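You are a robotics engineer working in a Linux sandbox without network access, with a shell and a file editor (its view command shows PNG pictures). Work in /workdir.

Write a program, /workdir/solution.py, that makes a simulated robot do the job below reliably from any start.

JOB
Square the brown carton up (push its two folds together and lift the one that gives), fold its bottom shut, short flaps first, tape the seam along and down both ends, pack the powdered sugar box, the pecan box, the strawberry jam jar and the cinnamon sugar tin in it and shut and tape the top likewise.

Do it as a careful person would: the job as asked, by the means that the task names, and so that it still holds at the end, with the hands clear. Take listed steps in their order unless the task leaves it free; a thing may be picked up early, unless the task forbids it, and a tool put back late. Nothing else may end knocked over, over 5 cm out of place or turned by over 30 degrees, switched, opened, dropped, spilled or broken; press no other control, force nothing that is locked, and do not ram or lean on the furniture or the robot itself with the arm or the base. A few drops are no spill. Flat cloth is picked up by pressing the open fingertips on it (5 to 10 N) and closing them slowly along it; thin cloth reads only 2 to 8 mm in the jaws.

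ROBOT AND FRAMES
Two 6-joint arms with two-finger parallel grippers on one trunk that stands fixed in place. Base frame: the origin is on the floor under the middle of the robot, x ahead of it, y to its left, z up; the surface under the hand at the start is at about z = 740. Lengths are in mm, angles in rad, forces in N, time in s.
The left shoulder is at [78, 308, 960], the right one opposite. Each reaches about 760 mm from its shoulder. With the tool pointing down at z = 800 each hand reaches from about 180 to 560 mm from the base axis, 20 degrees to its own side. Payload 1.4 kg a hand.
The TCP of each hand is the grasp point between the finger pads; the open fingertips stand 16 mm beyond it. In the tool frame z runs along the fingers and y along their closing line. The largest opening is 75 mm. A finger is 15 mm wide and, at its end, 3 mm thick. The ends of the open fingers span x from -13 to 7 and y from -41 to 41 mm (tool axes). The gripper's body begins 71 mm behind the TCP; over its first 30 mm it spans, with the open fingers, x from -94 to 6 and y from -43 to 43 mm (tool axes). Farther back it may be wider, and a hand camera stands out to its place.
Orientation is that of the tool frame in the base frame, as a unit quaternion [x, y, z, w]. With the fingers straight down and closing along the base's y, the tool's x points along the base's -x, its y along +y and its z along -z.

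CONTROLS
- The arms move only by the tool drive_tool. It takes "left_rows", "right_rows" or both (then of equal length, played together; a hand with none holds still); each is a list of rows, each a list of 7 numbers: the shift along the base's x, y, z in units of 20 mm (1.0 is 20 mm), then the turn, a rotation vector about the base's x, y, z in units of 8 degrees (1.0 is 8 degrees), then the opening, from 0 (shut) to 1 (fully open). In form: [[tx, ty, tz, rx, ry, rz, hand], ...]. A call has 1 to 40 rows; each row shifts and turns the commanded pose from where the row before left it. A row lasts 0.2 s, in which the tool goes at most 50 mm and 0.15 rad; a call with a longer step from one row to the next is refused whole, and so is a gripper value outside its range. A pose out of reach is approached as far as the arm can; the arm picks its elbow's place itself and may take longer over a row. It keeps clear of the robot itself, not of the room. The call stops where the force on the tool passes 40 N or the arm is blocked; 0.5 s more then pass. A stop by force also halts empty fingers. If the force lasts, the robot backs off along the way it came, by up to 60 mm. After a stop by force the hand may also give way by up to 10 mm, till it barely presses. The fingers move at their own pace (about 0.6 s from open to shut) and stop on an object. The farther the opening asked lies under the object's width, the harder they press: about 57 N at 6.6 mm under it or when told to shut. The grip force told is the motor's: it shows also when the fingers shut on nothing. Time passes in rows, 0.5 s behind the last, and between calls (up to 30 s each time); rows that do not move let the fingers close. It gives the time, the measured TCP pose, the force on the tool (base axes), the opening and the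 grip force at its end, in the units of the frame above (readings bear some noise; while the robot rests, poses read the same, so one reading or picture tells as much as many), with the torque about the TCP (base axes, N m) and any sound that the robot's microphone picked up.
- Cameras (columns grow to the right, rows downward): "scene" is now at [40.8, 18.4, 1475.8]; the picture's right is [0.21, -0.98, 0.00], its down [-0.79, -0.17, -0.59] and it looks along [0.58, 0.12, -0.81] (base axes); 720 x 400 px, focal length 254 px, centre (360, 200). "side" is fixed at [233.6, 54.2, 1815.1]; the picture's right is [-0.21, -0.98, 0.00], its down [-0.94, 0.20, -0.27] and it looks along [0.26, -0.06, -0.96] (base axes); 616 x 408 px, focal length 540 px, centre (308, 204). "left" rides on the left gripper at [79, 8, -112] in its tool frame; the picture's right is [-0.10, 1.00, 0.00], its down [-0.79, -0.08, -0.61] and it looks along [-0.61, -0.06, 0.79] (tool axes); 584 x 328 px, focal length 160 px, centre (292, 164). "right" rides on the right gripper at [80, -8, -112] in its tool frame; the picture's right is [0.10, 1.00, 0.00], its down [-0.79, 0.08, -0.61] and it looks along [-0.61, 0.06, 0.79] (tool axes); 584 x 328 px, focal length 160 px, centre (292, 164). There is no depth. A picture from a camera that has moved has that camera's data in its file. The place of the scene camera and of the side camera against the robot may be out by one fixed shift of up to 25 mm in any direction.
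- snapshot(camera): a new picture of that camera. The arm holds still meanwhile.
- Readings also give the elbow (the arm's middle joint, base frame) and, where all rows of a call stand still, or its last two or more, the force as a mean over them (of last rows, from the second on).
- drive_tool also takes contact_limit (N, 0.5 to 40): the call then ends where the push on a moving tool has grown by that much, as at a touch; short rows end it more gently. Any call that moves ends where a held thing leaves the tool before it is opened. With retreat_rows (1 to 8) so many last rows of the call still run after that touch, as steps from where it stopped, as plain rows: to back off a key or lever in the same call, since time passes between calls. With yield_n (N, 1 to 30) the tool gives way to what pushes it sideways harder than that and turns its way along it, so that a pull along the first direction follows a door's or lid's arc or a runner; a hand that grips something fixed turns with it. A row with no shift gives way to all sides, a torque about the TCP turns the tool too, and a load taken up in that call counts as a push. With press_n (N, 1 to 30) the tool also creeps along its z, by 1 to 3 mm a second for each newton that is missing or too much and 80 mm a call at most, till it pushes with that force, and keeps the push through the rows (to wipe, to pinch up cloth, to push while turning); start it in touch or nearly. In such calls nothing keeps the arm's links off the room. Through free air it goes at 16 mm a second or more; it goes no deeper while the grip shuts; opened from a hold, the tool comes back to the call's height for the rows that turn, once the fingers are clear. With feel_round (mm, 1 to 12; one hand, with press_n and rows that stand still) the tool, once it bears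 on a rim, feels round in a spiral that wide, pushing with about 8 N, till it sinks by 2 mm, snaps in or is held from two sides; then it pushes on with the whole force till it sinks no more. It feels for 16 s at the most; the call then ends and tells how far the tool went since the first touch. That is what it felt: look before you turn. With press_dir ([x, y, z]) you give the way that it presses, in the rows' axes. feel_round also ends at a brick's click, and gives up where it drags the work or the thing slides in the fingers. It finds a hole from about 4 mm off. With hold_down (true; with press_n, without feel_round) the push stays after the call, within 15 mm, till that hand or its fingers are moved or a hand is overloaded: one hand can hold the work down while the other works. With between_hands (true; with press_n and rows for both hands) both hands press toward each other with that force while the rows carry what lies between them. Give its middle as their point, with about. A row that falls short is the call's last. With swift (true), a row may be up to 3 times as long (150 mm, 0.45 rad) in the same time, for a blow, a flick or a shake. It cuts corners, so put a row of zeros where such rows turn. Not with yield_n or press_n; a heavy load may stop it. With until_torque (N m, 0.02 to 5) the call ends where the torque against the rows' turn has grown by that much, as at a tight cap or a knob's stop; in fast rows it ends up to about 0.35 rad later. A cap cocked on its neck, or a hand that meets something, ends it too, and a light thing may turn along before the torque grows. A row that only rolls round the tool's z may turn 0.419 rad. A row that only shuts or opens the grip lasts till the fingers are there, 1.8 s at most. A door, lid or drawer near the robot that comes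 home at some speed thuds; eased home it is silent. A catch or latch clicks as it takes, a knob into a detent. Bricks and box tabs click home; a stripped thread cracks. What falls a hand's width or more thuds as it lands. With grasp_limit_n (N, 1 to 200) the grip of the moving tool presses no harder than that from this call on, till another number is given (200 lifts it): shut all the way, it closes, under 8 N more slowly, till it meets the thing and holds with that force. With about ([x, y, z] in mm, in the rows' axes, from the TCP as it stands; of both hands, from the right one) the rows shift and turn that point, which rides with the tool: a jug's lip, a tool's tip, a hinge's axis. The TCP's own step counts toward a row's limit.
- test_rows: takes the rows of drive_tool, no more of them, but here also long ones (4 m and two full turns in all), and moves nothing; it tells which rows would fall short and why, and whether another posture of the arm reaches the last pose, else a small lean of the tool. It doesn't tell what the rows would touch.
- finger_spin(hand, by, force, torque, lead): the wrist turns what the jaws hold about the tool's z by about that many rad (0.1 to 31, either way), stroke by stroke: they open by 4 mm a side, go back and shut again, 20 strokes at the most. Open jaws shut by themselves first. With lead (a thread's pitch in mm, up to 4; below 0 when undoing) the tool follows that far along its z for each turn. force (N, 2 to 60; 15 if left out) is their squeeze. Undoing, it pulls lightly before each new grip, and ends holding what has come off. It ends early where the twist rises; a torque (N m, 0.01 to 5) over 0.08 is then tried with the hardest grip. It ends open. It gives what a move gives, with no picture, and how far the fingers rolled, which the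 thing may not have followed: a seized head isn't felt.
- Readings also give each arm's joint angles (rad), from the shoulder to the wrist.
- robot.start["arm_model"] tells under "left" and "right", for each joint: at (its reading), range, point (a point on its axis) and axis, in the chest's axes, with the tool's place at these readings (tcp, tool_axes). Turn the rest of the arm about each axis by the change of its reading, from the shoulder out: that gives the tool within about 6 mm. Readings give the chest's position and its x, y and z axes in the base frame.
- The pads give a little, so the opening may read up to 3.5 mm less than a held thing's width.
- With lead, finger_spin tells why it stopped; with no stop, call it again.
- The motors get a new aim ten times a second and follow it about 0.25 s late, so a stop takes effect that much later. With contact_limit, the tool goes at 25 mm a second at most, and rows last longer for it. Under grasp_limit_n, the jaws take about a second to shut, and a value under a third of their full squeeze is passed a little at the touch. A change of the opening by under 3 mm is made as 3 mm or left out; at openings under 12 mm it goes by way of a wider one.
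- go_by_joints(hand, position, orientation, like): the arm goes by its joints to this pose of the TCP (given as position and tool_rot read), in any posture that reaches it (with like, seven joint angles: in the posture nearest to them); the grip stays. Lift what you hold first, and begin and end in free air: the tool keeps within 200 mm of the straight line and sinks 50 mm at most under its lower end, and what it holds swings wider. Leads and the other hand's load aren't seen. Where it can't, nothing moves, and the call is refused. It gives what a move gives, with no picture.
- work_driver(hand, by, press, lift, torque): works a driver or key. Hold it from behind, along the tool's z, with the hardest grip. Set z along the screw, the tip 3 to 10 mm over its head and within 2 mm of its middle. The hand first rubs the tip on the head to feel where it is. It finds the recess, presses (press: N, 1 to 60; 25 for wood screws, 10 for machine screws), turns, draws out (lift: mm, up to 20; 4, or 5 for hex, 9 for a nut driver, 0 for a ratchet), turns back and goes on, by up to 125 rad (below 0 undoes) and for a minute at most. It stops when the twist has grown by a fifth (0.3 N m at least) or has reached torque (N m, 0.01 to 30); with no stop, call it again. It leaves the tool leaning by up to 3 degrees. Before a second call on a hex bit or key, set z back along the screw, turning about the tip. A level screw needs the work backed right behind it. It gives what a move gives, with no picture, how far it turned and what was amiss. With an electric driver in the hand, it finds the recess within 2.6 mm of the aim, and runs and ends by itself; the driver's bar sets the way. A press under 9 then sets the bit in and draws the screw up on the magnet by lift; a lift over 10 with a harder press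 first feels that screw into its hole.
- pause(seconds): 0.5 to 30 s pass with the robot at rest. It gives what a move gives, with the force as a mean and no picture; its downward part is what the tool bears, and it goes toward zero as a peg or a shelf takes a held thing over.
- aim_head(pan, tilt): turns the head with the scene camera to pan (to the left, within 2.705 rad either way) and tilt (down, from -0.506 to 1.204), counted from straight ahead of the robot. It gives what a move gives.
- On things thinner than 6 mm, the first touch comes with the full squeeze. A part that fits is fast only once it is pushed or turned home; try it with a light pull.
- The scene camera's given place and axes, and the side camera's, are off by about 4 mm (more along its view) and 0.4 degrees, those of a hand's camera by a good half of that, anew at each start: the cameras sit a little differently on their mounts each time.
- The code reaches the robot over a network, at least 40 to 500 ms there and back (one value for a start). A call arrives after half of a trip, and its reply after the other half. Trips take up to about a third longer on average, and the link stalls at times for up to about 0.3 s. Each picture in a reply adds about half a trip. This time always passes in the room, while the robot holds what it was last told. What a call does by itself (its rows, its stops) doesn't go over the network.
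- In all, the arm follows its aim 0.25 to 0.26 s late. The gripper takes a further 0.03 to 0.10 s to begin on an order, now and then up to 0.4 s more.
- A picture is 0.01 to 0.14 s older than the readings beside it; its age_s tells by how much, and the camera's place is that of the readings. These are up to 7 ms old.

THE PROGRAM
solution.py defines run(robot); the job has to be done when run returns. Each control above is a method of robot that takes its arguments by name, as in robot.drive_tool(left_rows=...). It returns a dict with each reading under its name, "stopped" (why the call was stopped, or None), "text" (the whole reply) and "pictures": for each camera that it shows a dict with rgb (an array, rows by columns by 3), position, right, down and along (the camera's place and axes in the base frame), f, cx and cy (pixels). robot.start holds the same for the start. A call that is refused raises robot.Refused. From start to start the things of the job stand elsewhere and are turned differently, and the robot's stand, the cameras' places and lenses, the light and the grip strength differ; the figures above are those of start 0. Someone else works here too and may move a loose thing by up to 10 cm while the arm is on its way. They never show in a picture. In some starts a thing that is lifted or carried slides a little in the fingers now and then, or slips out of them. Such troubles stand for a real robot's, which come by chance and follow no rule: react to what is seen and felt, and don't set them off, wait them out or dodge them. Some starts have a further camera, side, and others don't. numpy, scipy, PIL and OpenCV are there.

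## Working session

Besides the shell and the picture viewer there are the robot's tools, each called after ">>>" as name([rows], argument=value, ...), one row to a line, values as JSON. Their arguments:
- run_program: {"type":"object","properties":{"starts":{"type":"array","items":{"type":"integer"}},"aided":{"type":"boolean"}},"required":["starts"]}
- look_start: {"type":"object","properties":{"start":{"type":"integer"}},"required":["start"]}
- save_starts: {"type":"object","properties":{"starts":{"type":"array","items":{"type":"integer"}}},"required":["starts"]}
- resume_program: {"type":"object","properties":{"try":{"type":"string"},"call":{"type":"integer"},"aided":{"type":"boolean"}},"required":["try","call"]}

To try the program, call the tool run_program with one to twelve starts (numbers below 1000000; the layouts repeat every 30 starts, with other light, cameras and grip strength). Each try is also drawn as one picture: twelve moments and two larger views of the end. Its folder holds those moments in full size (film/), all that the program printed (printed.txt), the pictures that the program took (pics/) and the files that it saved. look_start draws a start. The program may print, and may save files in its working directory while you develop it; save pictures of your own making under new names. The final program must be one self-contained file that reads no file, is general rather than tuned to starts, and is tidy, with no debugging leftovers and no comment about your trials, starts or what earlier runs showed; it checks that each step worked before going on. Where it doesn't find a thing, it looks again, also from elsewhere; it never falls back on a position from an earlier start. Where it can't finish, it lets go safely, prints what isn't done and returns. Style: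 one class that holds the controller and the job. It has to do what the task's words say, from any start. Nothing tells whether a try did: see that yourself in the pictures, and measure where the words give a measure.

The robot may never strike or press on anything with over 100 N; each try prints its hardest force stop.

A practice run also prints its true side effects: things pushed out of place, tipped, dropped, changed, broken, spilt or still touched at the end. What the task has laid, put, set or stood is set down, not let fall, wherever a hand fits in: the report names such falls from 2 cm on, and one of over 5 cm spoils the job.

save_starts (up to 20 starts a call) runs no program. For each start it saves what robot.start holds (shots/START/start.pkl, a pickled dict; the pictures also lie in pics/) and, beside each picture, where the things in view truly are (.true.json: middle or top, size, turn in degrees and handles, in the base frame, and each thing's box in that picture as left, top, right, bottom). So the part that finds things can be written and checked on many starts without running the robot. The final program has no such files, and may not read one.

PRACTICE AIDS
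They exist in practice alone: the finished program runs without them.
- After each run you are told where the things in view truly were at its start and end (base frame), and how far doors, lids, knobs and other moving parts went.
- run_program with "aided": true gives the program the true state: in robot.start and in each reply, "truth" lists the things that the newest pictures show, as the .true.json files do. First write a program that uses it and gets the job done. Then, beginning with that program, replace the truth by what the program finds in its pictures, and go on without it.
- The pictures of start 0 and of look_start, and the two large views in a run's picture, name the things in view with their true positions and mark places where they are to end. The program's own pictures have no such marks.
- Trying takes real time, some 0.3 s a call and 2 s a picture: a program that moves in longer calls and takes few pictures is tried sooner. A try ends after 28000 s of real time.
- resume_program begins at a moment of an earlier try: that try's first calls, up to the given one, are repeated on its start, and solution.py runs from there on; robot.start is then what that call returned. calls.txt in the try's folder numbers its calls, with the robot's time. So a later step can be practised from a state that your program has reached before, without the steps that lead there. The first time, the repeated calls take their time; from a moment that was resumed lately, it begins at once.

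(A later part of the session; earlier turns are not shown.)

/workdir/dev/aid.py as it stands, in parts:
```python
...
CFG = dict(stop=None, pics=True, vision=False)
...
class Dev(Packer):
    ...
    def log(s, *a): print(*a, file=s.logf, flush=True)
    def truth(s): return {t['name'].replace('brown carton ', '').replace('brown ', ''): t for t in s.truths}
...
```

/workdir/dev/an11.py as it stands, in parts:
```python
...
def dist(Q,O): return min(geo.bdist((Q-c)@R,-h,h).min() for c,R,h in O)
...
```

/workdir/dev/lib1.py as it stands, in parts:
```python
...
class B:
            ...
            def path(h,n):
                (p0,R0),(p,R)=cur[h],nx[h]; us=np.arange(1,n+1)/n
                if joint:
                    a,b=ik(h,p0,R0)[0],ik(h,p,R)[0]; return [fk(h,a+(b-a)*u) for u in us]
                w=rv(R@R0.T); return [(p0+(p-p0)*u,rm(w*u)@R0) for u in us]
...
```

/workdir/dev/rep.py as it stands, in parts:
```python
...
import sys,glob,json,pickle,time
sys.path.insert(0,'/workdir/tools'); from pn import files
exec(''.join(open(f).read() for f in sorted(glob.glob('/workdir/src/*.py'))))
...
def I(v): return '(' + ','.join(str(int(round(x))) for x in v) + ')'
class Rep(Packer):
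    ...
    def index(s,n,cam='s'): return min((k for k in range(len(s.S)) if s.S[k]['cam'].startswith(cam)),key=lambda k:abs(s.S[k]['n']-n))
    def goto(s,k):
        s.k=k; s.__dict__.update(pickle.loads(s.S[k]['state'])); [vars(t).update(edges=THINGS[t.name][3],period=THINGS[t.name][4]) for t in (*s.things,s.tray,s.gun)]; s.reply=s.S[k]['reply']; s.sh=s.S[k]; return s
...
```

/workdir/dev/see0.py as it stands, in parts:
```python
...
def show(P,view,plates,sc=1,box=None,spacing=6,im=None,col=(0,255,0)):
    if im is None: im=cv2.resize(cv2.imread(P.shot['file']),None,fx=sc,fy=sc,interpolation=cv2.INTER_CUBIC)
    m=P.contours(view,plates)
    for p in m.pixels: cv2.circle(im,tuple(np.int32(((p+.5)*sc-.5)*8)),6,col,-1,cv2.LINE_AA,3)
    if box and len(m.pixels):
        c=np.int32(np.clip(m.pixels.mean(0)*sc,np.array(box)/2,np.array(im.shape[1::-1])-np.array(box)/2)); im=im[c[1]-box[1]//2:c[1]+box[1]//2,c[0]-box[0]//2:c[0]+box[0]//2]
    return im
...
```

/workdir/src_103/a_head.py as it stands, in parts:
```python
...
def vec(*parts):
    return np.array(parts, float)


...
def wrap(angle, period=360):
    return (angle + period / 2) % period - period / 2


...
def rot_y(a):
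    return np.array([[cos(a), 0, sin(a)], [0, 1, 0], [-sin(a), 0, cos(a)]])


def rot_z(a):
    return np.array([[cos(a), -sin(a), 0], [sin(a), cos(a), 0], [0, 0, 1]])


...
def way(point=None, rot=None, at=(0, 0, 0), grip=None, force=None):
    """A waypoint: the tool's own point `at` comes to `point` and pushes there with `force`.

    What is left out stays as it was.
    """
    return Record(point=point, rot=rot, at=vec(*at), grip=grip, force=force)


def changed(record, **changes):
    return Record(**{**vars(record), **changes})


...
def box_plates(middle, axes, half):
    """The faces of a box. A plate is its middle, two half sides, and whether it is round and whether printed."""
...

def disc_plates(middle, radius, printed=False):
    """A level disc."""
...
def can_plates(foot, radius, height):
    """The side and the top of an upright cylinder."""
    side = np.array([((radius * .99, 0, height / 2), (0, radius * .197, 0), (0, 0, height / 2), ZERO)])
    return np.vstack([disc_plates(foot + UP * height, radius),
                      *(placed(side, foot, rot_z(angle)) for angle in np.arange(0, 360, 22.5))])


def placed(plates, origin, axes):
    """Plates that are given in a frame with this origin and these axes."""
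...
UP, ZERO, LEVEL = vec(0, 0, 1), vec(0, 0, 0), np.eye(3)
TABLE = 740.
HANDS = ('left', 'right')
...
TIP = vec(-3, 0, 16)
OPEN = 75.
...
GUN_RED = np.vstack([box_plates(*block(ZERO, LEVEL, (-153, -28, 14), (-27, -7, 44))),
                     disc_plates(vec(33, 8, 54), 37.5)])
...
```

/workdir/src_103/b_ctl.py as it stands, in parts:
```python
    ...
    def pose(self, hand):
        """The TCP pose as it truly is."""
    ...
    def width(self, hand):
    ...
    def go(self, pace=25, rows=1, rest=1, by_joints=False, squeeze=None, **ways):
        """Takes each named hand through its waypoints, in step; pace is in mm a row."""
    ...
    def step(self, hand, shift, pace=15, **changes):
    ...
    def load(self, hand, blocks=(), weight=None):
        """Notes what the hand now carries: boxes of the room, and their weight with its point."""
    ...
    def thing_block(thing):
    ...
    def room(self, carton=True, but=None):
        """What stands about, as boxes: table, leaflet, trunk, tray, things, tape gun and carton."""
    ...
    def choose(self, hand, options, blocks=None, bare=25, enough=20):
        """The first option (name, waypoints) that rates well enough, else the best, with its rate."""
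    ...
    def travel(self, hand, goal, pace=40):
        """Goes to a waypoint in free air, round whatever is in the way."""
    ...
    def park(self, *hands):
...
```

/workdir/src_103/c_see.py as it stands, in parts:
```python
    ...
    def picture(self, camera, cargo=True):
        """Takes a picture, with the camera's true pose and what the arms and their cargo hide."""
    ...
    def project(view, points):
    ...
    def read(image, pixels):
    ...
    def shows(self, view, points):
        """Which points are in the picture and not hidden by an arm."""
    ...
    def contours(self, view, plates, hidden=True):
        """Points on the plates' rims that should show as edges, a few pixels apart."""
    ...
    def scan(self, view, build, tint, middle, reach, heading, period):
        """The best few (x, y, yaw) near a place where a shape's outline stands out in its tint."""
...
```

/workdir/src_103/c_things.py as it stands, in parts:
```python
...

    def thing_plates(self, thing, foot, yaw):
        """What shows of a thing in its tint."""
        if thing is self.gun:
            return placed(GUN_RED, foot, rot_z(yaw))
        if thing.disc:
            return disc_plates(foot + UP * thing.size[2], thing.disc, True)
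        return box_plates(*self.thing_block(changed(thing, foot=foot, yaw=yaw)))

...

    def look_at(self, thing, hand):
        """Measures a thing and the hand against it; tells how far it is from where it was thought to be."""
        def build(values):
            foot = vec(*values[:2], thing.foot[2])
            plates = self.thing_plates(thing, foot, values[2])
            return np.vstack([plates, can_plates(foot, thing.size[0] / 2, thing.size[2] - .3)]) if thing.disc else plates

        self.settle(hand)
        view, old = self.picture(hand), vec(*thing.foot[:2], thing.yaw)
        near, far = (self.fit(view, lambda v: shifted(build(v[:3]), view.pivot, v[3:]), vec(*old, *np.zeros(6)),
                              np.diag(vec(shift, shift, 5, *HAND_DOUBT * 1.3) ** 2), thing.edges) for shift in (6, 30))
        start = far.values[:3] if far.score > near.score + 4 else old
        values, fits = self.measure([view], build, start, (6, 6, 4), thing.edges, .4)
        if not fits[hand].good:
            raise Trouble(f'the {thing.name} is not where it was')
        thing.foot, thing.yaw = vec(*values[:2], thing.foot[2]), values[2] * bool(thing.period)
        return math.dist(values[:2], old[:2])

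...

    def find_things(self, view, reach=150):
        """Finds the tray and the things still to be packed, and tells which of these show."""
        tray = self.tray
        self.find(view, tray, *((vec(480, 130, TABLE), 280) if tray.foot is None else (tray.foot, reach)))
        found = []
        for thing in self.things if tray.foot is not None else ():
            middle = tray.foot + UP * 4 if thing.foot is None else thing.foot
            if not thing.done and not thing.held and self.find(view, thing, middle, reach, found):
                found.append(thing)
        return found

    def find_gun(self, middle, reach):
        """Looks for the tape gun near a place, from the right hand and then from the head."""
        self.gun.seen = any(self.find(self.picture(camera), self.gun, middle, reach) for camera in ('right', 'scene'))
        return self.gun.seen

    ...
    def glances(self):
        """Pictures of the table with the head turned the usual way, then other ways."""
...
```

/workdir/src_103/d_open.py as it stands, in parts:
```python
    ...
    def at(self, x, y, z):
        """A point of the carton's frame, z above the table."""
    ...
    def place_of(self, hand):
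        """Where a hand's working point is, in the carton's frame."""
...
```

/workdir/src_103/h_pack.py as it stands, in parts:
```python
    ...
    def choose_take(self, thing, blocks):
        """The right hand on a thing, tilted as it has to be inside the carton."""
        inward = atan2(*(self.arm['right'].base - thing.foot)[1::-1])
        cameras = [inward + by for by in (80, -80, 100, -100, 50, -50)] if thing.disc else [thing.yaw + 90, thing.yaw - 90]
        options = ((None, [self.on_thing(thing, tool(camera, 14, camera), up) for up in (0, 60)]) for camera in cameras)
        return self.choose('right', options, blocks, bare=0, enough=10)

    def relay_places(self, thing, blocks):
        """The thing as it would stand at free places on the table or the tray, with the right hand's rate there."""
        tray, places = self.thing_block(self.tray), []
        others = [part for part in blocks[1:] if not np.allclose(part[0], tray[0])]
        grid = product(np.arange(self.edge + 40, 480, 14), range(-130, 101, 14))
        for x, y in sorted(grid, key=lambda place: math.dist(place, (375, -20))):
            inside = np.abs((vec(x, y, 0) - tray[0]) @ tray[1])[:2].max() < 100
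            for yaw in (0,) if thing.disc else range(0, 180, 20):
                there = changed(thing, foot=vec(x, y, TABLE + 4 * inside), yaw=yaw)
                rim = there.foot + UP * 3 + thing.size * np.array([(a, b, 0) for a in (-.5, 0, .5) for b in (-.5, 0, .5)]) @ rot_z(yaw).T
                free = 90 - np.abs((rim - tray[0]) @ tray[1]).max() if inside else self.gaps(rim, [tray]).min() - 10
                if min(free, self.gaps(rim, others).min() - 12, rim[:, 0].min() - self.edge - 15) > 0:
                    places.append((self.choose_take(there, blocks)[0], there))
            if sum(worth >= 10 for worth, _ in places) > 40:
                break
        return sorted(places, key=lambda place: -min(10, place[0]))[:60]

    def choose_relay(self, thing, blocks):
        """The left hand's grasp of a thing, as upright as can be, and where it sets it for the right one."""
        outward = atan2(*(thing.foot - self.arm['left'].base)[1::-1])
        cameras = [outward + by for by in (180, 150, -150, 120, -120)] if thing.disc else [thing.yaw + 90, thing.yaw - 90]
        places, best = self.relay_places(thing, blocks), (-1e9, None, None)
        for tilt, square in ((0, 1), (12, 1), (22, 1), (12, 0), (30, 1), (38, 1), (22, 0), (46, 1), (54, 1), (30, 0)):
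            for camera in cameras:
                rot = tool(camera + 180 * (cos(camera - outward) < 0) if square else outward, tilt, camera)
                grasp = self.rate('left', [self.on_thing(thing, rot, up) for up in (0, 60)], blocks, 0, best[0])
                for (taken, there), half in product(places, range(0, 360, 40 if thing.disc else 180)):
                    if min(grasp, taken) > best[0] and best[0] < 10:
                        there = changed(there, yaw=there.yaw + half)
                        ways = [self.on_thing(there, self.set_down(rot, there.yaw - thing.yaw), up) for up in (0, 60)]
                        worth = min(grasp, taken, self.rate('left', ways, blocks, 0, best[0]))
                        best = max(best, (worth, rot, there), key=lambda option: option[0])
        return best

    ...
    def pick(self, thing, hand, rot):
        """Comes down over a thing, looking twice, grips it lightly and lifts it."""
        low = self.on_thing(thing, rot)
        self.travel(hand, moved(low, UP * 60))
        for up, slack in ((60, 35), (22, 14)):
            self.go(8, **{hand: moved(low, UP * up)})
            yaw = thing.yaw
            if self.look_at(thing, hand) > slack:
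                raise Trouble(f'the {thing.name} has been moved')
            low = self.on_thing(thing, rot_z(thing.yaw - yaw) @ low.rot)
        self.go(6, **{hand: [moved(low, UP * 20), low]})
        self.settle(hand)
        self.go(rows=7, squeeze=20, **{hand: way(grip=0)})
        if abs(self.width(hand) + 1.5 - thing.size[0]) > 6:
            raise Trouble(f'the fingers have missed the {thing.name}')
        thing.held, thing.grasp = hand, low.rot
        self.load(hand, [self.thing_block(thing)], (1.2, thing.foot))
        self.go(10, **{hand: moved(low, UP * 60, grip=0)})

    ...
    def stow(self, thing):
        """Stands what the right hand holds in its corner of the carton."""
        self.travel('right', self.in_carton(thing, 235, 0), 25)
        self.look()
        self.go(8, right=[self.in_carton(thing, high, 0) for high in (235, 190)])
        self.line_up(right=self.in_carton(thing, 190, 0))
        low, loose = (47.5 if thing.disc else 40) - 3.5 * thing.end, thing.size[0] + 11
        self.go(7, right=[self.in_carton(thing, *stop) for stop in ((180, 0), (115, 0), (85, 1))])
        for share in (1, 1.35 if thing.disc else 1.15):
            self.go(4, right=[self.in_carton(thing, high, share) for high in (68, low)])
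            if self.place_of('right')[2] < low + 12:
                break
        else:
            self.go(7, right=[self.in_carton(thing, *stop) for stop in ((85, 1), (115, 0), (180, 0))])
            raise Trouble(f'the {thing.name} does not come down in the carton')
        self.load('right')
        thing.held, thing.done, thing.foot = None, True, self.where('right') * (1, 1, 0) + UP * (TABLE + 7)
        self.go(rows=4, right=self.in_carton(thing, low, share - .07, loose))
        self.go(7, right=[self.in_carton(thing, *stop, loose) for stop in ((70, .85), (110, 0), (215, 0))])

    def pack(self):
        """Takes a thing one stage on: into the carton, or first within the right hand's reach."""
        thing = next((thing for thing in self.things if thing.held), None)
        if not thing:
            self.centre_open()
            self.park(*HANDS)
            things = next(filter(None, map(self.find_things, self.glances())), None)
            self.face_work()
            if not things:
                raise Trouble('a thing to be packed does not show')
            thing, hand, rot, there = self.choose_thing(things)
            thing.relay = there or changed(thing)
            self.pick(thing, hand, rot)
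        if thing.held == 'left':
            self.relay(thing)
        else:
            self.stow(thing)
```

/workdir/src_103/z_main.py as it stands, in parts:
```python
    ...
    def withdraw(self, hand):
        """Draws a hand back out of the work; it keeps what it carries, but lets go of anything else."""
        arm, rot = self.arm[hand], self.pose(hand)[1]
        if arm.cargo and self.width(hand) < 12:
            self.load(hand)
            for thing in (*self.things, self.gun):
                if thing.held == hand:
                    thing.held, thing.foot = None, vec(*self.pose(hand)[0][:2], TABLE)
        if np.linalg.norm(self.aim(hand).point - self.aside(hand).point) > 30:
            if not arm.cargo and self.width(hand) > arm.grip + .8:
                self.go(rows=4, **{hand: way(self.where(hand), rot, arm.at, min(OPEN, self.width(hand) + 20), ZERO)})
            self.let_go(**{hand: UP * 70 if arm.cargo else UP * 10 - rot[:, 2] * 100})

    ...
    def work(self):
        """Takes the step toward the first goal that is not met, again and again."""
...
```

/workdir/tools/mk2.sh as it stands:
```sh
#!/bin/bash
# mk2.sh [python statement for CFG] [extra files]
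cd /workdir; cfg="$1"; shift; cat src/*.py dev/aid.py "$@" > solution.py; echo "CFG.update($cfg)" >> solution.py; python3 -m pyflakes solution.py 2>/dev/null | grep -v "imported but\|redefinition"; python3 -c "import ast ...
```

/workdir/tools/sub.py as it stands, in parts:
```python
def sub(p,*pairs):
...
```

View /workdir/view/a.png

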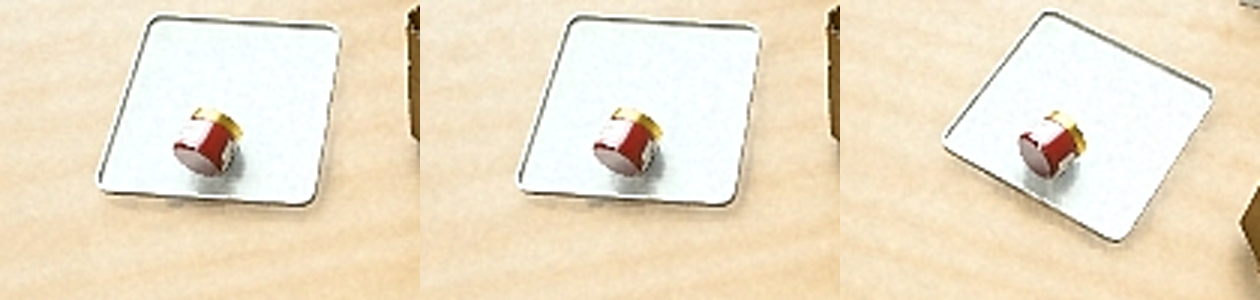

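```bash
cd /workdir; cat > /tmp/e1.py <<'E'
import sys; sys.path.insert(0,'/workdir/tools')
from sub import sub
sub('src/a_head.py',
('''    """The side and the top of an upright cylinder."""''','''    """The faces of an upright cylinder."""'''),
('''    return np.vstack([disc_plates(foot + UP * height, radius),
''','''    return np.vstack([disc_plates(foot, radius), disc_plates(foot + UP * height, radius),
'''))
sub('src/c_things.py',
(('    def thing_plates(','    def look_at(self, thing'),'''    def thing_plates(self, thing, foot, yaw, whole=True):
        """A thing's faces, or only what shows in its tint. A round thing that has a turn lies on its side."""
        radius, height = thing.size[0] / 2, thing.size[2]
        if thing is self.gun:
            return placed(GUN_RED, foot, rot_z(yaw))
        if not thing.disc:
            return box_plates(*self.thing_block(changed(thing, foot=foot, yaw=yaw)))
        if thing.period:
            return placed(can_plates(-UP * height / 2, radius, height), foot + UP * radius, rot_z(yaw) @ rot_y(90))
        label = disc_plates(foot + UP * height, thing.disc, True)
        return np.vstack([label, can_plates(foot, radius, height - .3)]) if whole else label

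    def find(self, view, thing, middle, reach, others=()):
        """Looks for a thing near a place and apart from others, and notes where it is if it shows."""
        def build(values, whole=True):
            return self.thing_plates(thing, vec(*values[:2], middle[2] + sum(values[3:])), values[2], whole)

        best, values = .2 if thing.disc else .16, None
        tint = 'card' if thing.disc and thing.period else thing.tint
        for place in self.scan(view, lambda v: build(v, False), tint, middle, reach, thing.yaw, thing.period):
            fit = self.fit(view, build, vec(*place.values, 0), np.diag(np.square((5, 5, 4, 2.5))), thing.edges)
            apart = all(math.dist(fit.values[:2], other.foot[:2]) > 42 for other in others)
            worth = place.score * fit.share * fit.points / max(20, len(self.contours(view, build(fit.values), False).rim))
            if apart and worth > best:
                best, values = worth, fit.values
        if values is not None:
            thing.foot = vec(*values[:2], middle[2])
            thing.yaw += wrap(values[2] - thing.yaw, thing.period) if thing.period else 0
        return values is not None

'''),
('''            foot = vec(*values[:2], thing.foot[2])
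            plates = self.thing_plates(thing, foot, values[2])
            return np.vstack([plates, can_plates(foot, thing.size[0] / 2, thing.size[2] - .3)]) if thing.disc else plates
''','''            return self.thing_plates(thing, vec(*values[:2], thing.foot[2]), values[2])
'''),
(('    def find_things(','    def find_gun('),'''    def find_things(self, view, reach=150, toppled=False):
        """Finds the tray and the things still to be packed, upright or toppled, and tells which of these show."""
        if self.sealed:
            corners = [self.at(*corner) for corner in product((-102, 102), (-72, 72), (0, 180))]
            cv2.fillConvexPoly(view.free, cv2.convexHull(np.int32(self.project(view, np.array(corners)))), 0)
        tray, found = self.tray, []
        self.find(view, tray, *((vec(480, 130, TABLE), 280) if tray.foot is None else (tray.foot, reach)))
        for thing in self.things if tray.foot is not None else ():
            middle = tray.foot + UP * 4 if thing.foot is None else thing.foot
            thing.period = 180 * (toppled or not thing.disc)
            if not thing.done and not thing.held and self.find(view, thing, middle, reach, found):
                found.append(thing)
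        return found

'''))
sub('src/h_pack.py',
("for by in (80, -80, 100, -100, 50, -50)] if thing.disc else [thing.yaw + 90, thing.yaw - 90]","for by in (80, -80, 100, -100, 50, -50)]\n        cameras = [thing.yaw + 90, thing.yaw - 90] if thing.period else cameras"),
("for yaw in (0,) if thing.disc else range(0, 180, 20):","for yaw in range(0, thing.period or 1, 20):"),
("for by in (180, 150, -150, 120, -120)] if thing.disc else [thing.yaw + 90, thing.yaw - 90]","for by in (180, 150, -150, 120, -120)]\n        cameras = [thing.yaw + 90, thing.yaw - 90] if thing.period else cameras"),
("range(0, 360, 40 if thing.disc else 180)","range(0, 360, thing.period or 40)"),
("if abs(self.width(hand) + 1.5 - thing.size[0]) > 6:","if np.abs(self.width(hand) + 1.5 - thing.size[[0, 2 * bool(thing.period)]]).min() > 6:"),
('''        for share in (1, 1.35 if thing.disc else 1.15):
''','''        for share, slack in ((1, 12), (1.35 if thing.disc else 1.15, 12), (1, 45)):
'''),
("< low + 12:","< low + slack:"),
('''            things = next(filter(None, map(self.find_things, self.glances())), None)
''','''            looks = (self.find_things(view, 190, toppled) for toppled in (False, True) for view in self.glances())
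            things = next(filter(None, looks), None)
'''))
sub('src/z_main.py',
('''                    thing.held, thing.foot = None, vec(*self.pose(hand)[0][:2], TABLE)
''','''                    thing.held, thing.foot = None, vec(*self.pose(hand)[0][:2], TABLE)
                    thing.done = thing is not self.gun and (np.abs(self.place_of(hand)[:2]) < (85, 55)).all()
'''))
E
python3 /tmp/e1.py; cat > dev/t3.py <<'E'
exec(open('/workdir/dev/rep.py').read())
P=Rep('097_68')
for k in (len(P.S)-3,len(P.S)-2,len(P.S)-1):
  for top in (False,True):
    P.goto(k); view=P.picture('scene'); t=time.time(); f=P.find_things(view,190,top); print(k,top,[(x.name,I(x.foot),round(x.yaw)) for x in f],round(time.time()-t,1))
E
python3 dev/t3.py; grep -n "def place_of" -A4 src/*.py; grep -n "def carton_blocks" -A22 src/*.py
```

```text
188 False [] 0.7
188 True [('strawberry jam jar', '(480,86,740)', -33)] 1.6
189 False [] 0.6
189 True [('strawberry jam jar', '(476,86,740)', -35)] 1.5
190 False [] 0.6
190 True [('strawberry jam jar', '(481,83,740)', -35)] 2.1
src/d_open.py:15:    def place_of(self, hand):
src/d_open.py-16-        """Where a hand's working point is, in the carton's frame."""
src/d_open.py-17-        return (self.where(hand) - self.carton.foot) @ rot_z(self.carton.yaw)
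src/d_open.py-18-
src/d_open.py-19-    def miss(self, hand):
src/d_open.py:27:    def carton_blocks(self):
src/d_open.py-28-        carton, axes = self.carton, rot_z(self.carton.yaw)
src/d_open.py-29-        if carton.hinge:
src/d_open.py-30-            top = carton.hinge + 6 + FLAP * max(0, *map(cos, carton.flaps.values()))
src/d_open.py-31-            return [block(carton.foot, axes, (-104, -74, 0), (104, 74, top))]
src/d_open.py-32-        side, deep = axes @ rot_y(-carton.shear), 4 + 30 * sin(carton.shear)
src/d_open.py-33-        return [block(self.at(-102, 0, 4), side, (0, -127, -deep), (WIDTH, 127, 4)),
src/d_open.py-34-                block(self.at(102, 0, 4), side, (0, -127, -4), (WIDTH, 127, deep)),
src/d_open.py-35-                block(self.at(-102, 0, 4) + side[:, 0] * WIDTH, axes, (0, -127, -deep), (LENGTH, 127, 4))]
src/d_open.py-36-
src/d_open.py-37-    # ------------------------------------------------------------------ squaring up
src/d_open.py-38-
src/d_open.py-39-    def choose_backstop(self):
src/d_open.py-40-        """The left fingertips on the table at the left fold, their edge as high as its crease."""
src/d_open.py-41-        blocks = self.room(carton=False)[1:] + [
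src/d_open.py-42-            block(self.carton.foot, rot_z(self.carton.yaw), (-88, -127, 0), (100, 127, 150)),
src/d_open.py-43-            block(ZERO, LEVEL, (0, -900, 600), (1200, 900, TABLE - 10))]
src/d_open.py-44-        options = ((None, [way(self.at(x, 0, 0), self.tool(heading, tilt, heading + side), TIP, 0,
src/d_open.py-45-                               self.along(push, 0, -5)) for x, push in ((-120, 0), (-104, 18))])
src/d_open.py-46-                   for tilt, (heading, side) in product(
src/d_open.py-47-                       (44, 38, 50), ((20, -90), (35, -90), (5, -90), (50, -90), (-10, 90), (-25, 90))))
src/d_open.py-48-        return self.choose('left', options, blocks, enough=14)
src/d_open.py-49-
```

```bash
cd /workdir; cat > dev/drop.py <<'E'

class Drop(Dev):
    def pack(s):
        todo = CFG['drops']
        if not todo or any(t.held for t in s.things): return super().pack()
        k, spot, tilt, up = todo.pop(0); thing = s.things[k]; s.packing = thing.name
        s.park(*HANDS); s.find_things(s.picture('scene'))
        blocks = s.room(but=thing); rot = s.choose_take(thing, blocks)[2][0].rot
        s.pick(thing, 'right', rot)
        options = ((None, [way(vec(*spot, TABLE + up), rot_z(a) @ rot @ rot_y(sg * tilt), TIP, 0)]) for a in (0, 20, -20, 40, -40) for sg in (1, -1))
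        w = s.choose('right', options, s.room(), 0, 8)[2][0]
        s.travel('right', w); s.load('right'); thing.held = None; thing.foot = vec(*spot, TABLE)
        s.go(rows=4, right=way(grip=OPEN)); s.step('right', UP * 60); s.park('right')
        s.picture('scene'); s.log('   dropped', s.truth().get(thing.name))
def run(robot): Drop(robot).work()
E
tools/mk2.sh "bad=5,stop='short top',drops=[(3,(345,-20),75,75),(2,(400,40),75,75)]" dev/drop.py; grep -n "chosen" runs/103_start50/log.txt | head -7; cat runs/103_start50/printed.txt | tail -1 | cut -c1-400
```

```text
269:   chosen powdered sugar box (459,61,744) left (440,52,744) of 4
282:   chosen powdered sugar box (444,54,744) right None of 4
298:   chosen pecan box (362,69,744) left (412,38,744) of 3
311:   chosen pecan box (415,36,744) right None of 3
328:   chosen cinnamon sugar tin (353,-32,744) right None of 2
345:   chosen strawberry jam jar (457,-204,744) left (370,-18,744) of 1
351:   chosen strawberry jam jar (456,-205,744) left (370,-18,744) of 1
fith@0 meha@6 lata@22 sqca@39 stca@104 fosh@135 fosh@150 folo@166 tabo@254 tabo@295 tabo@382 tuca@386 path@408 path@447 path@475 path@494 path@523 path@546! fica@548 path@549! fica@550 path@551! fica@552 path@553! fica@554 path@555! fica@556 path@557! end@558 real 769s cpu 88 | c 437,-229,58 yaw -59 th 89 
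```

>>> resume_program(try="103_start50", call=523, aided=true)

```text
start 50: the program ran to its end; ended at 1421 s after 158 calls; force stops 0; side effects: strawberry jam jar was let fall 4 cm into its place; cinnamon sugar tin was let fall 4 cm into its place; picture: runs/104_start50/film.png
truly, at the start (base frame, mm): brown carton middle [483.0, -237.0, 742.0], turned -68.0 degrees; powdered sugar box middle [450.0, 59.0, 762.0], turned 176.0 degrees; brown carton inside top [437.0, -256.0, 813.0], turned -68.0 degrees; pecan box middle [355.0, 66.0, 760.0], turned 176.0 degrees; strawberry jam jar middle [444.0, -39.0, 766.0], turned 176.0 degrees; cinnamon sugar tin middle [348.0, -32.0, 764.0], turned 176.0 degrees; brown carton left bottom flap middle [391.0, -242.0, 748.0], turned to 0.0 degrees (shut 90.0, open 0.0); brown carton front bottom flap middle [399.0, -272.0, 742.0], turned to 0.0 degrees (shut 90.0, open 0.0); brown carton left wall middle [471.0, -209.0, 748.0], turned to 2.0 degrees (shut 90.0, open 0.0); brown carton back bottom flap middle [452.0, -401.0, 751.0], turned to 0.0 degrees (shut 90.0, open 0.0); yellow napkin middle [486.0, 499.0, 764.0], its own corners [[453.0, 529.0, 741.0], [474.0, 381.0, 745.0], [515.0, 525.0, 799.0], [494.0, 623.0, 729.0]], 22% lying open; brown carton back wall middle [536.0, -366.0, 751.0], turned to 178.0 degrees (shut 90.0, open 0.0); brown carton left top flap middle [552.0, -176.0, 748.0], turned to 0.0 degrees (shut 90.0, open 0.0); brown carton front top flap middle [567.0, -202.0, 742.0], turned to 0.0 degrees (shut 90.0, open 0.0); toppings tray middle [399.0, 14.0, 746.0], turned 176.0 degrees; brown carton back top flap middle [621.0, -331.0, 751.0], turned to 0.0 degrees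 (shut 90.0, open 0.0)
truly, at the end (base frame, mm): brown carton middle [365.0, -263.0, 798.0], turned 118.0 degrees; powdered sugar box middle [439.0, -175.0, 765.0], turned -154.0 degrees; brown carton inside top [428.0, -230.0, 748.0], turned 118.0 degrees; pecan box middle [483.0, -252.0, 763.0], turned -148.0 degrees; strawberry jam jar middle [393.0, 32.0, 769.0], turned 160.0 degrees; cinnamon sugar tin middle [330.0, -17.0, 771.0], turned 139.0 degrees; brown carton front top flap middle [365.0, -263.0, 890.0], turned to -0.1 degrees (shut 90.0, open 0.0); brown carton left top flap middle [474.0, -315.0, 885.0], turned to 10.4 degrees (shut 90.0, open 0.0); brown carton left wall middle [477.0, -321.0, 798.0], turned to 91.3 degrees (shut 90.0, open 0.0); yellow napkin middle [486.0, 499.0, 764.0], its own corners [[453.0, 529.0, 741.0], [474.0, 381.0, 745.0], [515.0, 525.0, 799.0], [494.0, 623.0, 729.0]], 22% lying open; brown carton back top flap middle [494.0, -199.0, 889.0], turned to -0.2 degrees (shut 90.0, open 0.0); brown carton left bottom flap middle [460.0, -289.0, 746.0], turned to 89.7 degrees (shut 90.0, open 0.0); brown carton right top flap middle [382.0, -142.0, 885.0], turned to 1.4 degrees (shut 90.0, open 0.0); brown carton front bottom flap middle [396.0, -247.0, 742.0], turned to 89.8 degrees (shut 90.0, open 0.0); brown carton back wall middle [493.0, -199.0, 797.0], turned to 88.7 degrees (shut 90.0, open 0.0); brown carton right wall middle [381.0, -141.0, 798.0], turned to 91.3 degrees (shut 90.0, open 0.0)
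truly, parts that move: brown carton left bottom flap turns from 90 (shut) to 0 (open) degrees: 0 at the start, 0 to 157.7 on the way, 89.7 at the end; brown carton front bottom flap turns from 90 (shut) to 0 (open) degrees: 0 at the start, -1.9 to 90.4 on the way, 89.8 at the end; brown carton left wall turns from 90 (shut) to 0 (open) degrees: 2 at the start, 2 to 135 on the way, 91.3 at the end; brown carton back bottom flap turns from 90 (shut) to 0 (open) degrees: 0 at the start, -5.2 to 90.4 on the way, 89.6 at the end; brown carton back wall turns from 90 (shut) to 0 (open) degrees: 178 at the start, 45 to 178 on the way, 88.7 at the end; brown carton left top flap turns from 90 (shut) to 0 (open) degrees: 0 at the start, -1.6 to 23.6 on the way, 10.4 at the end; brown carton front top flap turns from 90 (shut) to 0 (open) degrees: 0 at the start, -1.2 to 1.7 on the way, -0.1 at the end; brown carton back top flap turns from 90 (shut) to 0 (open) degrees: 0 at the start, -0.3 to 2.6 on the way, -0.2 at the end
Trouble with "pack the things": the strawberry jam jar is not where it was
Trouble with "pack the things": the fingers have missed the strawberry jam jar
Trouble with "pack the things": the strawberry jam jar is not where it was
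Trouble with "pack the things": the strawberry jam jar is not where it was
Trouble with "pack the things": the strawberry jam jar is not where it was
Trouble with "pack the things": the strawberry jam jar is not where it was
path@523 path@546 path@564! fica@578 path@579! fica@644 path@645! fica@654 path@655! fica@663 path@664! fica@672 path@673! end@681 real 181s cpu 29 | c 429,-231,58 yaw -62 th 89 lT=10
```

```bash
cd /workdir; cut -c1-170 runs/104_start50/log.txt | sed -n 12,75p; python3 tools/pn.py 3 1 - 104_50#565s 104_50#573r 104_50#590r 104_50#600r 104_50#650r 104_50#680s
```

```text
   dropped {'name': 'cinnamon sugar tin', 'centre': [337.0, -21.0, 771.0], 'size': [55.0, 55.0, 40.0], 'yaw': 172.0, 'tilt': 89, 'foot_top_z': [733.0, 810.0]}
== pack the things 1 (call 546)
  #547 find s cinna False (8,1,0)
#549 pick:5 r(-160,109,93) e(-4,0,-4) F(1,0,-2) w72 jar(-163,104,26) h4,44 | c 474,-266,58 yaw -48 th 89 
  #552 look_at straw r72/54 d(2,-4,8) (4,-2,0)
#553 pick:5 r(-156,108,60) e(0,2,1) F(0,0,0) w72 jar(-163,104,26) h4,44 | c 474,-266,58 yaw -48 th 89 
  #556 look_at straw r69/52 d(-1,-1,-1) (3,0,0)
#557 pick:10 r(-159,108,38) e(0,2,1) F(0,0,0) w72 jar(-163,104,26) h4,44 | c 474,-266,58 yaw -48 th 89 
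#558 pick:12 r(-159,108,37) e(0,2,0) F(0,0,0) w48 jar(-164,103,26) h4,44 | c 474,-266,58 yaw -48 th 89 
#559 pick:17 r(-157,106,98) e(2,-1,1) F(0,0,0) w48 jar(-164,102,84) h62,44 | c 474,-266,58 yaw -48 th 89 
   pack 2 None
#561 pack:10 r(-254,106,71) e(0,-3,-4) F(0,0,1) w75 jar(-255,94,29) h-5,68 | c 474,-266,58 yaw -48 th 89 
#562 pack:10 r(-252,109,136) e(2,0,1) F(-1,1,-1) w75 jar(-255,94,29) h-5,68 | c 474,-266,58 yaw -48 th 89 
   dropped {'name': 'strawberry jam jar', 'centre': [387.0, 33.0, 769.0], 'size': [50.0, 50.0, 44.0], 'yaw': 165.0, 'tilt': 91, 'foot_top_z': [735.0, 803.0]}
== pack the things 2 (call 564)
  #565 find s straw False (13,7,0)
  #565 find s cinna False (8,1,0)
  #567 find s straw False (13,7,0)
  #567 find s cinna False (8,1,0)
  #569 find s straw False (13,7,0)
  #569 find s cinna False (8,1,0)
  #571 find s straw True (-75,-56,17)
  #571 find s cinna False (8,1,8)
   chosen strawberry jam jar (312,-23,740) left (426,-18,744) of 1
#573 pick:5 l(-242,-3,90) e(-2,-5,-3) F(2,2,-4) w69 jar(-255,94,29) h-5,68 | c 474,-266,58 yaw -48 th 89 
  #576 look_at straw l30/37 d(5,0,3) (-75,-56,17)
!! TROUBLE the strawberry jam jar is not where it was
#577 let_go:withdraw l(-290,-5,192) e(0,-2,2) F(2,1,-3) w69 jar(-255,94,29) h-5,68 | c 474,-266,58 yaw -48 th 89 
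== find the carton again 0 (call 578)
  #579 look s68 err(6,3,-1,-1) n=-1/-0 f=1/-0
== pack the things 3 (call 579)
  #588 look s62 l66 r60 l(-125,-44,87)d(-2,-2,-2) r(141,2,84)d(4,3,1) err(7,3,0,1) 
  #595 look s63 l72 r59 l(-122,-41,89)d(2,3,0) r(138,3,84)d(2,1,1) err(9,3,0,2) 
#597 bring_to_spot:8 l(-119,-48,71) e(-15,-6,-18) F(5,0,-1) w0 r(117,5,86) e(13,5,5) F(-2,0,-1) w0 jar(-273,133,29) h-5,68 | c 450,-249,58 yaw -40 th 89 lT=13
#598 bring_to_spot:9 l(-113,-46,78) e(-9,-4,-11) F(7,1,-1) w0 r(104,0,85) e(0,0,4) F(-4,0,-1) w0 jar(-273,133,29) h-5,68 | c 449,-255,59 yaw -38 th 89 lT=20
#599 bring_to_spot:10 l(-163,-36,79) e(-8,-7,-11) F(2,1,2) w0 r(63,-33,89) e(7,6,8) F(-4,1,-4) w0 jar(-273,133,29) h-5,68 | c 398,-243,61 yaw -40 th 89 up[-3,100,0] lT=19
  #600 look s51 err(30,5,-1,7) r=12/19
#601 bring_to_spot:19 l(-137,85,72) e(-17,-10,-17) F(3,0,2) w0 r(69,-25,91) e(16,4,10) F(-4,4,-6) w0 jar(-217,199,29) h-5,68 | c 386,-222,61 yaw -55 th 89 up[-4,100,-1] l
  #602 look s62 err(5,4,0,0) 
#603 bring_to_spot:19 l(-71,106,75) e(-13,-2,-14) F(5,-2,2) w0 r(135,4,82) e(7,-2,1) F(-4,4,-4) w0 jar(-206,152,30) h-6,72 | c 428,-217,58 yaw -72 th 89 lT=24
#604 let_go:bring_to_spot l(-150,66,85) e(2,-1,0) F(-3,0,2) w0 r(140,-47,132) e(0,-2,0) F(0,0,1) w0 jar(-254,92,29) h-7,71 | c 427,-214,58 yaw -75 th 89 lT=10
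  #605 look s68 err(3,5,0,0) 
#608 take_ends:3 l(-129,-1,79) e(0,-1,0) F(1,1,-1) w0 r(129,-2,76) e(0,-2,-3) F(0,0,0) w75 jar(-250,23,29) h-7,71 | c 427,-214,58 yaw -75 th 89 lT=10
  #613 look s65 l67 r63 l(-128,-1,77)d(0,-1,-2) r(130,-3,79)d(-1,-3,0) err(3,5,-1,0) 
#614 take_ends:5 l(-107,-1,75) e(-3,-1,-4) F(4,2,-2) w0 r(111,0,79) e(7,0,0) F(-2,1,-2) w75 jar(-249,23,29) h-7,71 | c 427,-213,58 yaw -75 th 89 lT=10
#615 take_ends:6 l(-106,-1,77) e(-2,-1,-2) F(7,2,-2) w0 r(108,-2,79) e(4,-2,0) F(-6,2,-1) w74 jar(-249,23,29) h-7,71 | c 427,-213,58 yaw -75 th 89 lT=10
#616 centre_open:11 l(-107,4,76) e(-3,4,-3) F(7,0,-2) w0 r(106,-2,78) e(2,-2,-1) F(-5,1,0) w74 jar(-254,92,29) h-7,71 | c 429,-231,58 yaw -62 th 89 lT=10
#617 leave_ends:1 l(-109,4,73) e(-5,4,-6) F(4,1,-2) w0 r(112,0,79) e(8,0,0) F(-2,1,-1) w75 jar(-254,92,29) h-7,71 | c 429,-231,58 yaw -62 th 89 lT=10
#618 leave_ends:2 l(-137,-41,131) e(2,-1,1) F(2,1,-1) w0 r(139,-41,130) e(0,-1,0) F(0,0,0) w75 jar(-254,92,29) h-7,71 | c 429,-231,58 yaw -62 th 89 lT=10
  #621 look s64 err(5,5,0,-1) 
  #622 find s straw False (-81,-55,0)
  #622 find s cinna False (8,1,0)
  #624 find s straw False (-81,-55,0)
  #624 find s cinna False (8,1,0)
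  #626 find s straw False (-81,-55,0)
  #626 find s cinna False (8,1,0)
  #628 find s straw True (-76,-51,-67)
  #628 find s cinna False (8,1,8)
   chosen strawberry jam jar (317,-19,740) right None of 1
#630 pick:5 r(-248,-12,90) e(-3,-3,-3) F(1,1,4) w72 jar(-255,85,29) h-7,71 | c 429,-231,58 yaw -62 th 89 
  #634 look_at straw r50/25 d(6,0,5) (-69,-79,-71)
#635 pick:5 r(-218,-14,54) e(1,2,-1) F(0,0,-1) w72 jar(-255,85,29) h-7,71 | c 429,-231,58 yaw -62 th 89 
  #636 look_at straw r42/28 d(0,1,0) (-70,-81,-73)
#637 pick:10 r(-223,-23,45) e(-6,-6,12) F(0,0,-4) w72 jar(-255,85,29) h-7,71 | c 429,-231,58 yaw -62 th 89 
```

View /workdir/view/a.png

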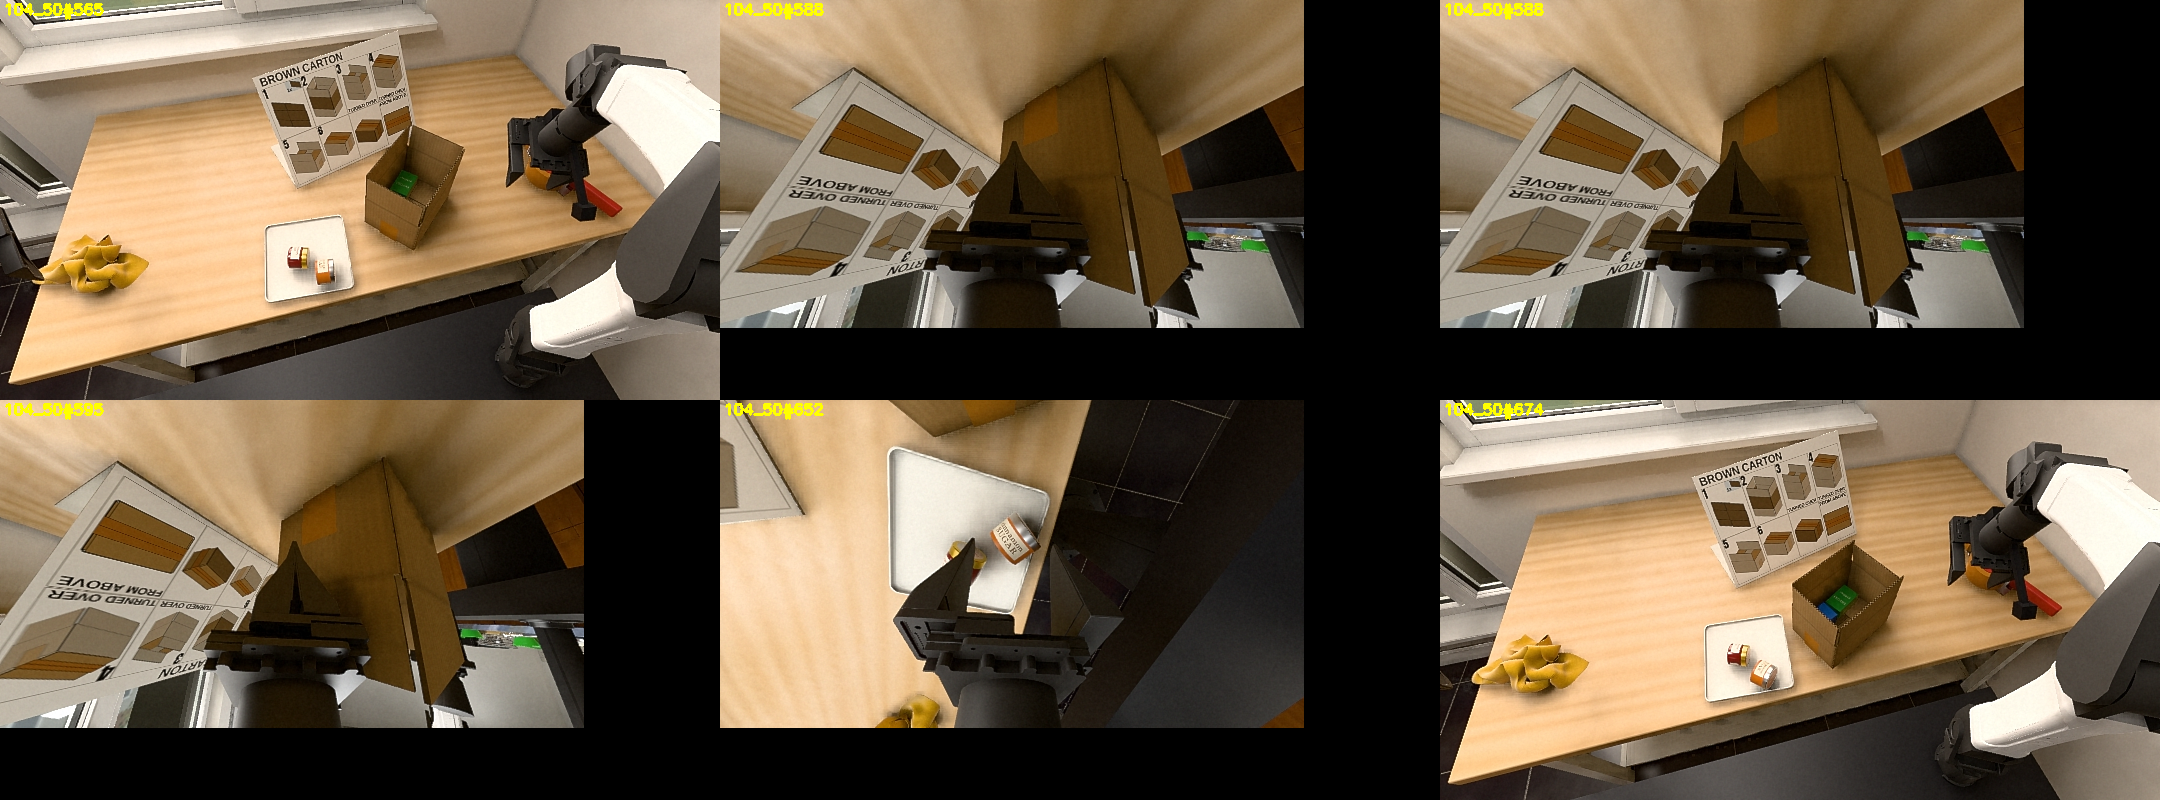

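```bash
cd /workdir; cat > dev/t3.py <<'E'
exec(open('/workdir/dev/rep.py').read())
for run,ns in (('104_50',(565,567,569,674)),('097_68',(719,721,723))):
  P=Rep(run)
  for n in ns:
    P.goto(P.index(n)); view=P.picture('scene')
    corners = [P.at(*corner) for corner in product((-102, 102), (-72, 72), (0, 180))]
    cv2.fillConvexPoly(view.free, cv2.convexHull(np.int32(P.project(view, np.array(corners)))), 0)
    Ts=[P.sh['truth'][t.name]['centre'] for t in P.things if not t.done and t.name in P.sh['truth']]
    thing=P.things[2]; thing.period=180; middle=thing.foot
    def build(values): return P.thing_plates(thing, vec(*values[:2], middle[2] + sum(values[3:])), values[2])
    for tint in ('red','tape'):
        o=''
        for place in P.scan(view, build, tint, middle, 190, 0, 180):
            fit = P.fit(view, build, vec(*place.values, 0), np.diag(np.square((5, 5, 12, 2.5))), thing.edges)
            worth = place.score * fit.share * fit.points / max(20, len(P.contours(view, build(fit.values), False).rim))
            o+=f" | d{min(math.dist(fit.values[:2],T[:2]) for T in Ts):.0f} y{fit.values[2]:.0f} sc{place.score:.2f} sh{fit.share:.2f} w{worth:.2f}"
        print(run,n,tint,o)
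E
python3 dev/t3.py
```

```text
104_50 565 red  | d11 y76 sc0.71 sh0.53 w0.38 | d16 y-22 sc0.58 sh0.36 w0.22 | d11 y-102 sc0.54 sh0.56 w0.31
104_50 565 tape  | d11 y76 sc0.77 sh0.53 w0.41 | d16 y-22 sc0.69 sh0.36 w0.25 | d11 y-102 sc0.63 sh0.56 w0.36
104_50 567 red  | d11 y75 sc0.70 sh0.49 w0.32 | d15 y-23 sc0.59 sh0.39 w0.24 | d11 y-103 sc0.57 sh0.52 w0.27
104_50 567 tape  | d11 y75 sc0.79 sh0.49 w0.37 | d16 y-22 sc0.69 sh0.37 w0.26 | d11 y73 sc0.63 sh0.51 w0.30
104_50 569 red  | d11 y75 sc0.71 sh0.57 w0.40 | d11 y88 sc0.64 sh0.53 w0.33 | d16 y1 sc0.60 sh0.37 w0.22
104_50 569 tape  | d11 y75 sc0.79 sh0.57 w0.45 | d11 y88 sc0.70 sh0.53 w0.36 | d12 y1 sc0.66 sh0.38 w0.25
104_50 674 red  | d10 y52 sc0.78 sh0.60 w0.46 | d13 y70 sc0.70 sh0.46 w0.32 | d10 y-41 sc0.65 sh0.50 w0.31
104_50 674 tape  | d10 y52 sc0.84 sh0.60 w0.50 | d13 y70 sc0.75 sh0.46 w0.34 | d10 y-41 sc0.73 sh0.50 w0.34
097_68 719 red  | d18 y-35 sc0.67 sh0.43 w0.28 | d10 y71 sc0.56 sh0.36 w0.20 | d17 y-34 sc0.55 sh0.45 w0.26
097_68 719 tape  | d17 y-35 sc0.73 sh0.43 w0.29 | d9 y57 sc0.64 sh0.36 w0.23 | d17 y-33 sc0.61 sh0.46 w0.26
097_68 721 red  | d13 y-34 sc0.71 sh0.46 w0.32 | d6 y-95 sc0.61 sh0.34 w0.18 | d10 y75 sc0.59 sh0.35 w0.21
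097_68 721 tape  | d13 y-34 sc0.78 sh0.46 w0.36 | d14 y-33 sc0.61 sh0.51 w0.32 | d9 y70 sc0.60 sh0.36 w0.21
097_68 723 red  | d17 y-36 sc0.65 sh0.47 w0.29 | d9 y60 sc0.55 sh0.36 w0.19 | d18 y-34 sc0.50 sh0.47 w0.24
097_68 723 tape  | d17 y-36 sc0.72 sh0.47 w0.32 | d9 y60 sc0.59 sh0.36 w0.21 | d18 y-36 sc0.57 sh0.43 w0.26
```

```bash
cd /workdir; sed -i "s/tint = 'card' if thing.disc and thing.period else thing.tint/tint = 'tape' if thing.disc and thing.period else thing.tint/" src/c_things.py; tools/mk2.sh "bad=3,stop='short top'"
```

```text
(no output)
```

>>> resume_program(try="104_start50", call=564, aided=true)

```text
start 50: the program ran to its end; ended at 1442 s after 124 calls; force stops 0; side effects: cinnamon sugar tin was let fall 2 cm into its place; picture: runs/105_start50/film.png
truly, at the start (base frame, mm): brown carton middle [483.0, -237.0, 742.0], turned -68.0 degrees; powdered sugar box middle [450.0, 59.0, 762.0], turned 176.0 degrees; brown carton inside top [437.0, -256.0, 813.0], turned -68.0 degrees; pecan box middle [355.0, 66.0, 760.0], turned 176.0 degrees; strawberry jam jar middle [444.0, -39.0, 766.0], turned 176.0 degrees; cinnamon sugar tin middle [348.0, -32.0, 764.0], turned 176.0 degrees; brown carton left bottom flap middle [391.0, -242.0, 748.0], turned to 0.0 degrees (shut 90.0, open 0.0); brown carton front bottom flap middle [399.0, -272.0, 742.0], turned to 0.0 degrees (shut 90.0, open 0.0); brown carton left wall middle [471.0, -209.0, 748.0], turned to 2.0 degrees (shut 90.0, open 0.0); brown carton back bottom flap middle [452.0, -401.0, 751.0], turned to 0.0 degrees (shut 90.0, open 0.0); yellow napkin middle [486.0, 499.0, 764.0], its own corners [[453.0, 529.0, 741.0], [474.0, 381.0, 745.0], [515.0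, 525.0, 799.0], [494.0, 623.0, 729.0]], 22% lying open; brown carton back wall middle [536.0, -366.0, 751.0], turned to 178.0 degrees (shut 90.0, open 0.0); brown carton left top flap middle [552.0, -176.0, 748.0], turned to 0.0 degrees (shut 90.0, open 0.0); brown carton front top flap middle [567.0, -202.0, 742.0], turned to 0.0 degrees (shut 90.0, open 0.0); toppings tray middle [399.0, 14.0, 746.0], turned 176.0 degrees; brown carton back top flap middle [621.0, -331.0, 751.0], turned to 0.0 degrees (shut 90.0, open 0.0)
truly, at the end (base frame, mm): brown carton middle [362.0, -265.0, 798.0], turned 120.0 degrees; powdered sugar box middle [436.0, -175.0, 765.0], turned -153.0 degrees; brown carton inside top [424.0, -230.0, 748.0], turned 120.0 degrees; pecan box middle [481.0, -250.0, 763.0], turned -146.0 degrees; strawberry jam jar middle [405.0, -230.0, 768.0], turned -64.0 degrees; cinnamon sugar tin middle [442.0, -305.0, 775.0], turned -60.0 degrees; brown carton left top flap middle [473.0, -313.0, 884.0], turned to 10.9 degrees (shut 90.0, open 0.0); brown carton back top flap middle [489.0, -197.0, 889.0], turned to -0.6 degrees (shut 90.0, open 0.0); brown carton front top flap middle [362.0, -265.0, 889.0], turned to -0.2 degrees (shut 90.0, open 0.0); brown carton right top flap middle [376.0, -143.0, 885.0], turned to 1.4 degrees (shut 90.0, open 0.0); brown carton left wall middle [476.0, -320.0, 798.0], turned to 91.3 degrees (shut 90.0, open 0.0); brown carton back wall middle [489.0, -197.0, 797.0], turned to 88.7 degrees (shut 90.0, open 0.0); brown carton left bottom flap middle [459.0, -288.0, 746.0], turned to 89.7 degrees (shut 90.0, open 0.0); brown carton right wall middle [375.0, -142.0, 798.0], turned to 91.3 degrees (shut 90.0, open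 0.0); brown carton back bottom flap middle [457.0, -215.0, 742.0], turned to 89.7 degrees (shut 90.0, open 0.0); brown carton front bottom flap middle [393.0, -247.0, 742.0], turned to 89.8 degrees (shut 90.0, open 0.0)
truly, parts that move: brown carton left bottom flap turns from 90 (shut) to 0 (open) degrees: 0 at the start, 0 to 89.7 on the way, 89.7 at the end; brown carton front bottom flap turns from 90 (shut) to 0 (open) degrees: 0 at the start, 0 to 89.9 on the way, 89.8 at the end; brown carton left wall turns from 90 (shut) to 0 (open) degrees: 2 at the start, 2 to 91.3 on the way, 91.3 at the end; brown carton back bottom flap turns from 90 (shut) to 0 (open) degrees: 0 at the start, 0 to 89.7 on the way, 89.7 at the end; brown carton back wall turns from 90 (shut) to 0 (open) degrees: 178 at the start, 88.7 to 178 on the way, 88.7 at the end; brown carton left top flap turns from 90 (shut) to 0 (open) degrees: 0 at the start, -3.8 to 24.2 on the way, 10.9 at the end; brown carton front top flap turns from 90 (shut) to 0 (open) degrees: 0 at the start, -0.2 to 0 on the way, -0.2 at the end; brown carton back top flap turns from 90 (shut) to 0 (open) degrees: 0 at the start, -1.1 to 0 on the way, -0.6 at the end
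path@564 path@588 path@620 end@688 real 166s cpu 22 | c 425,-231,58 yaw -60 th 89 lT=11
```

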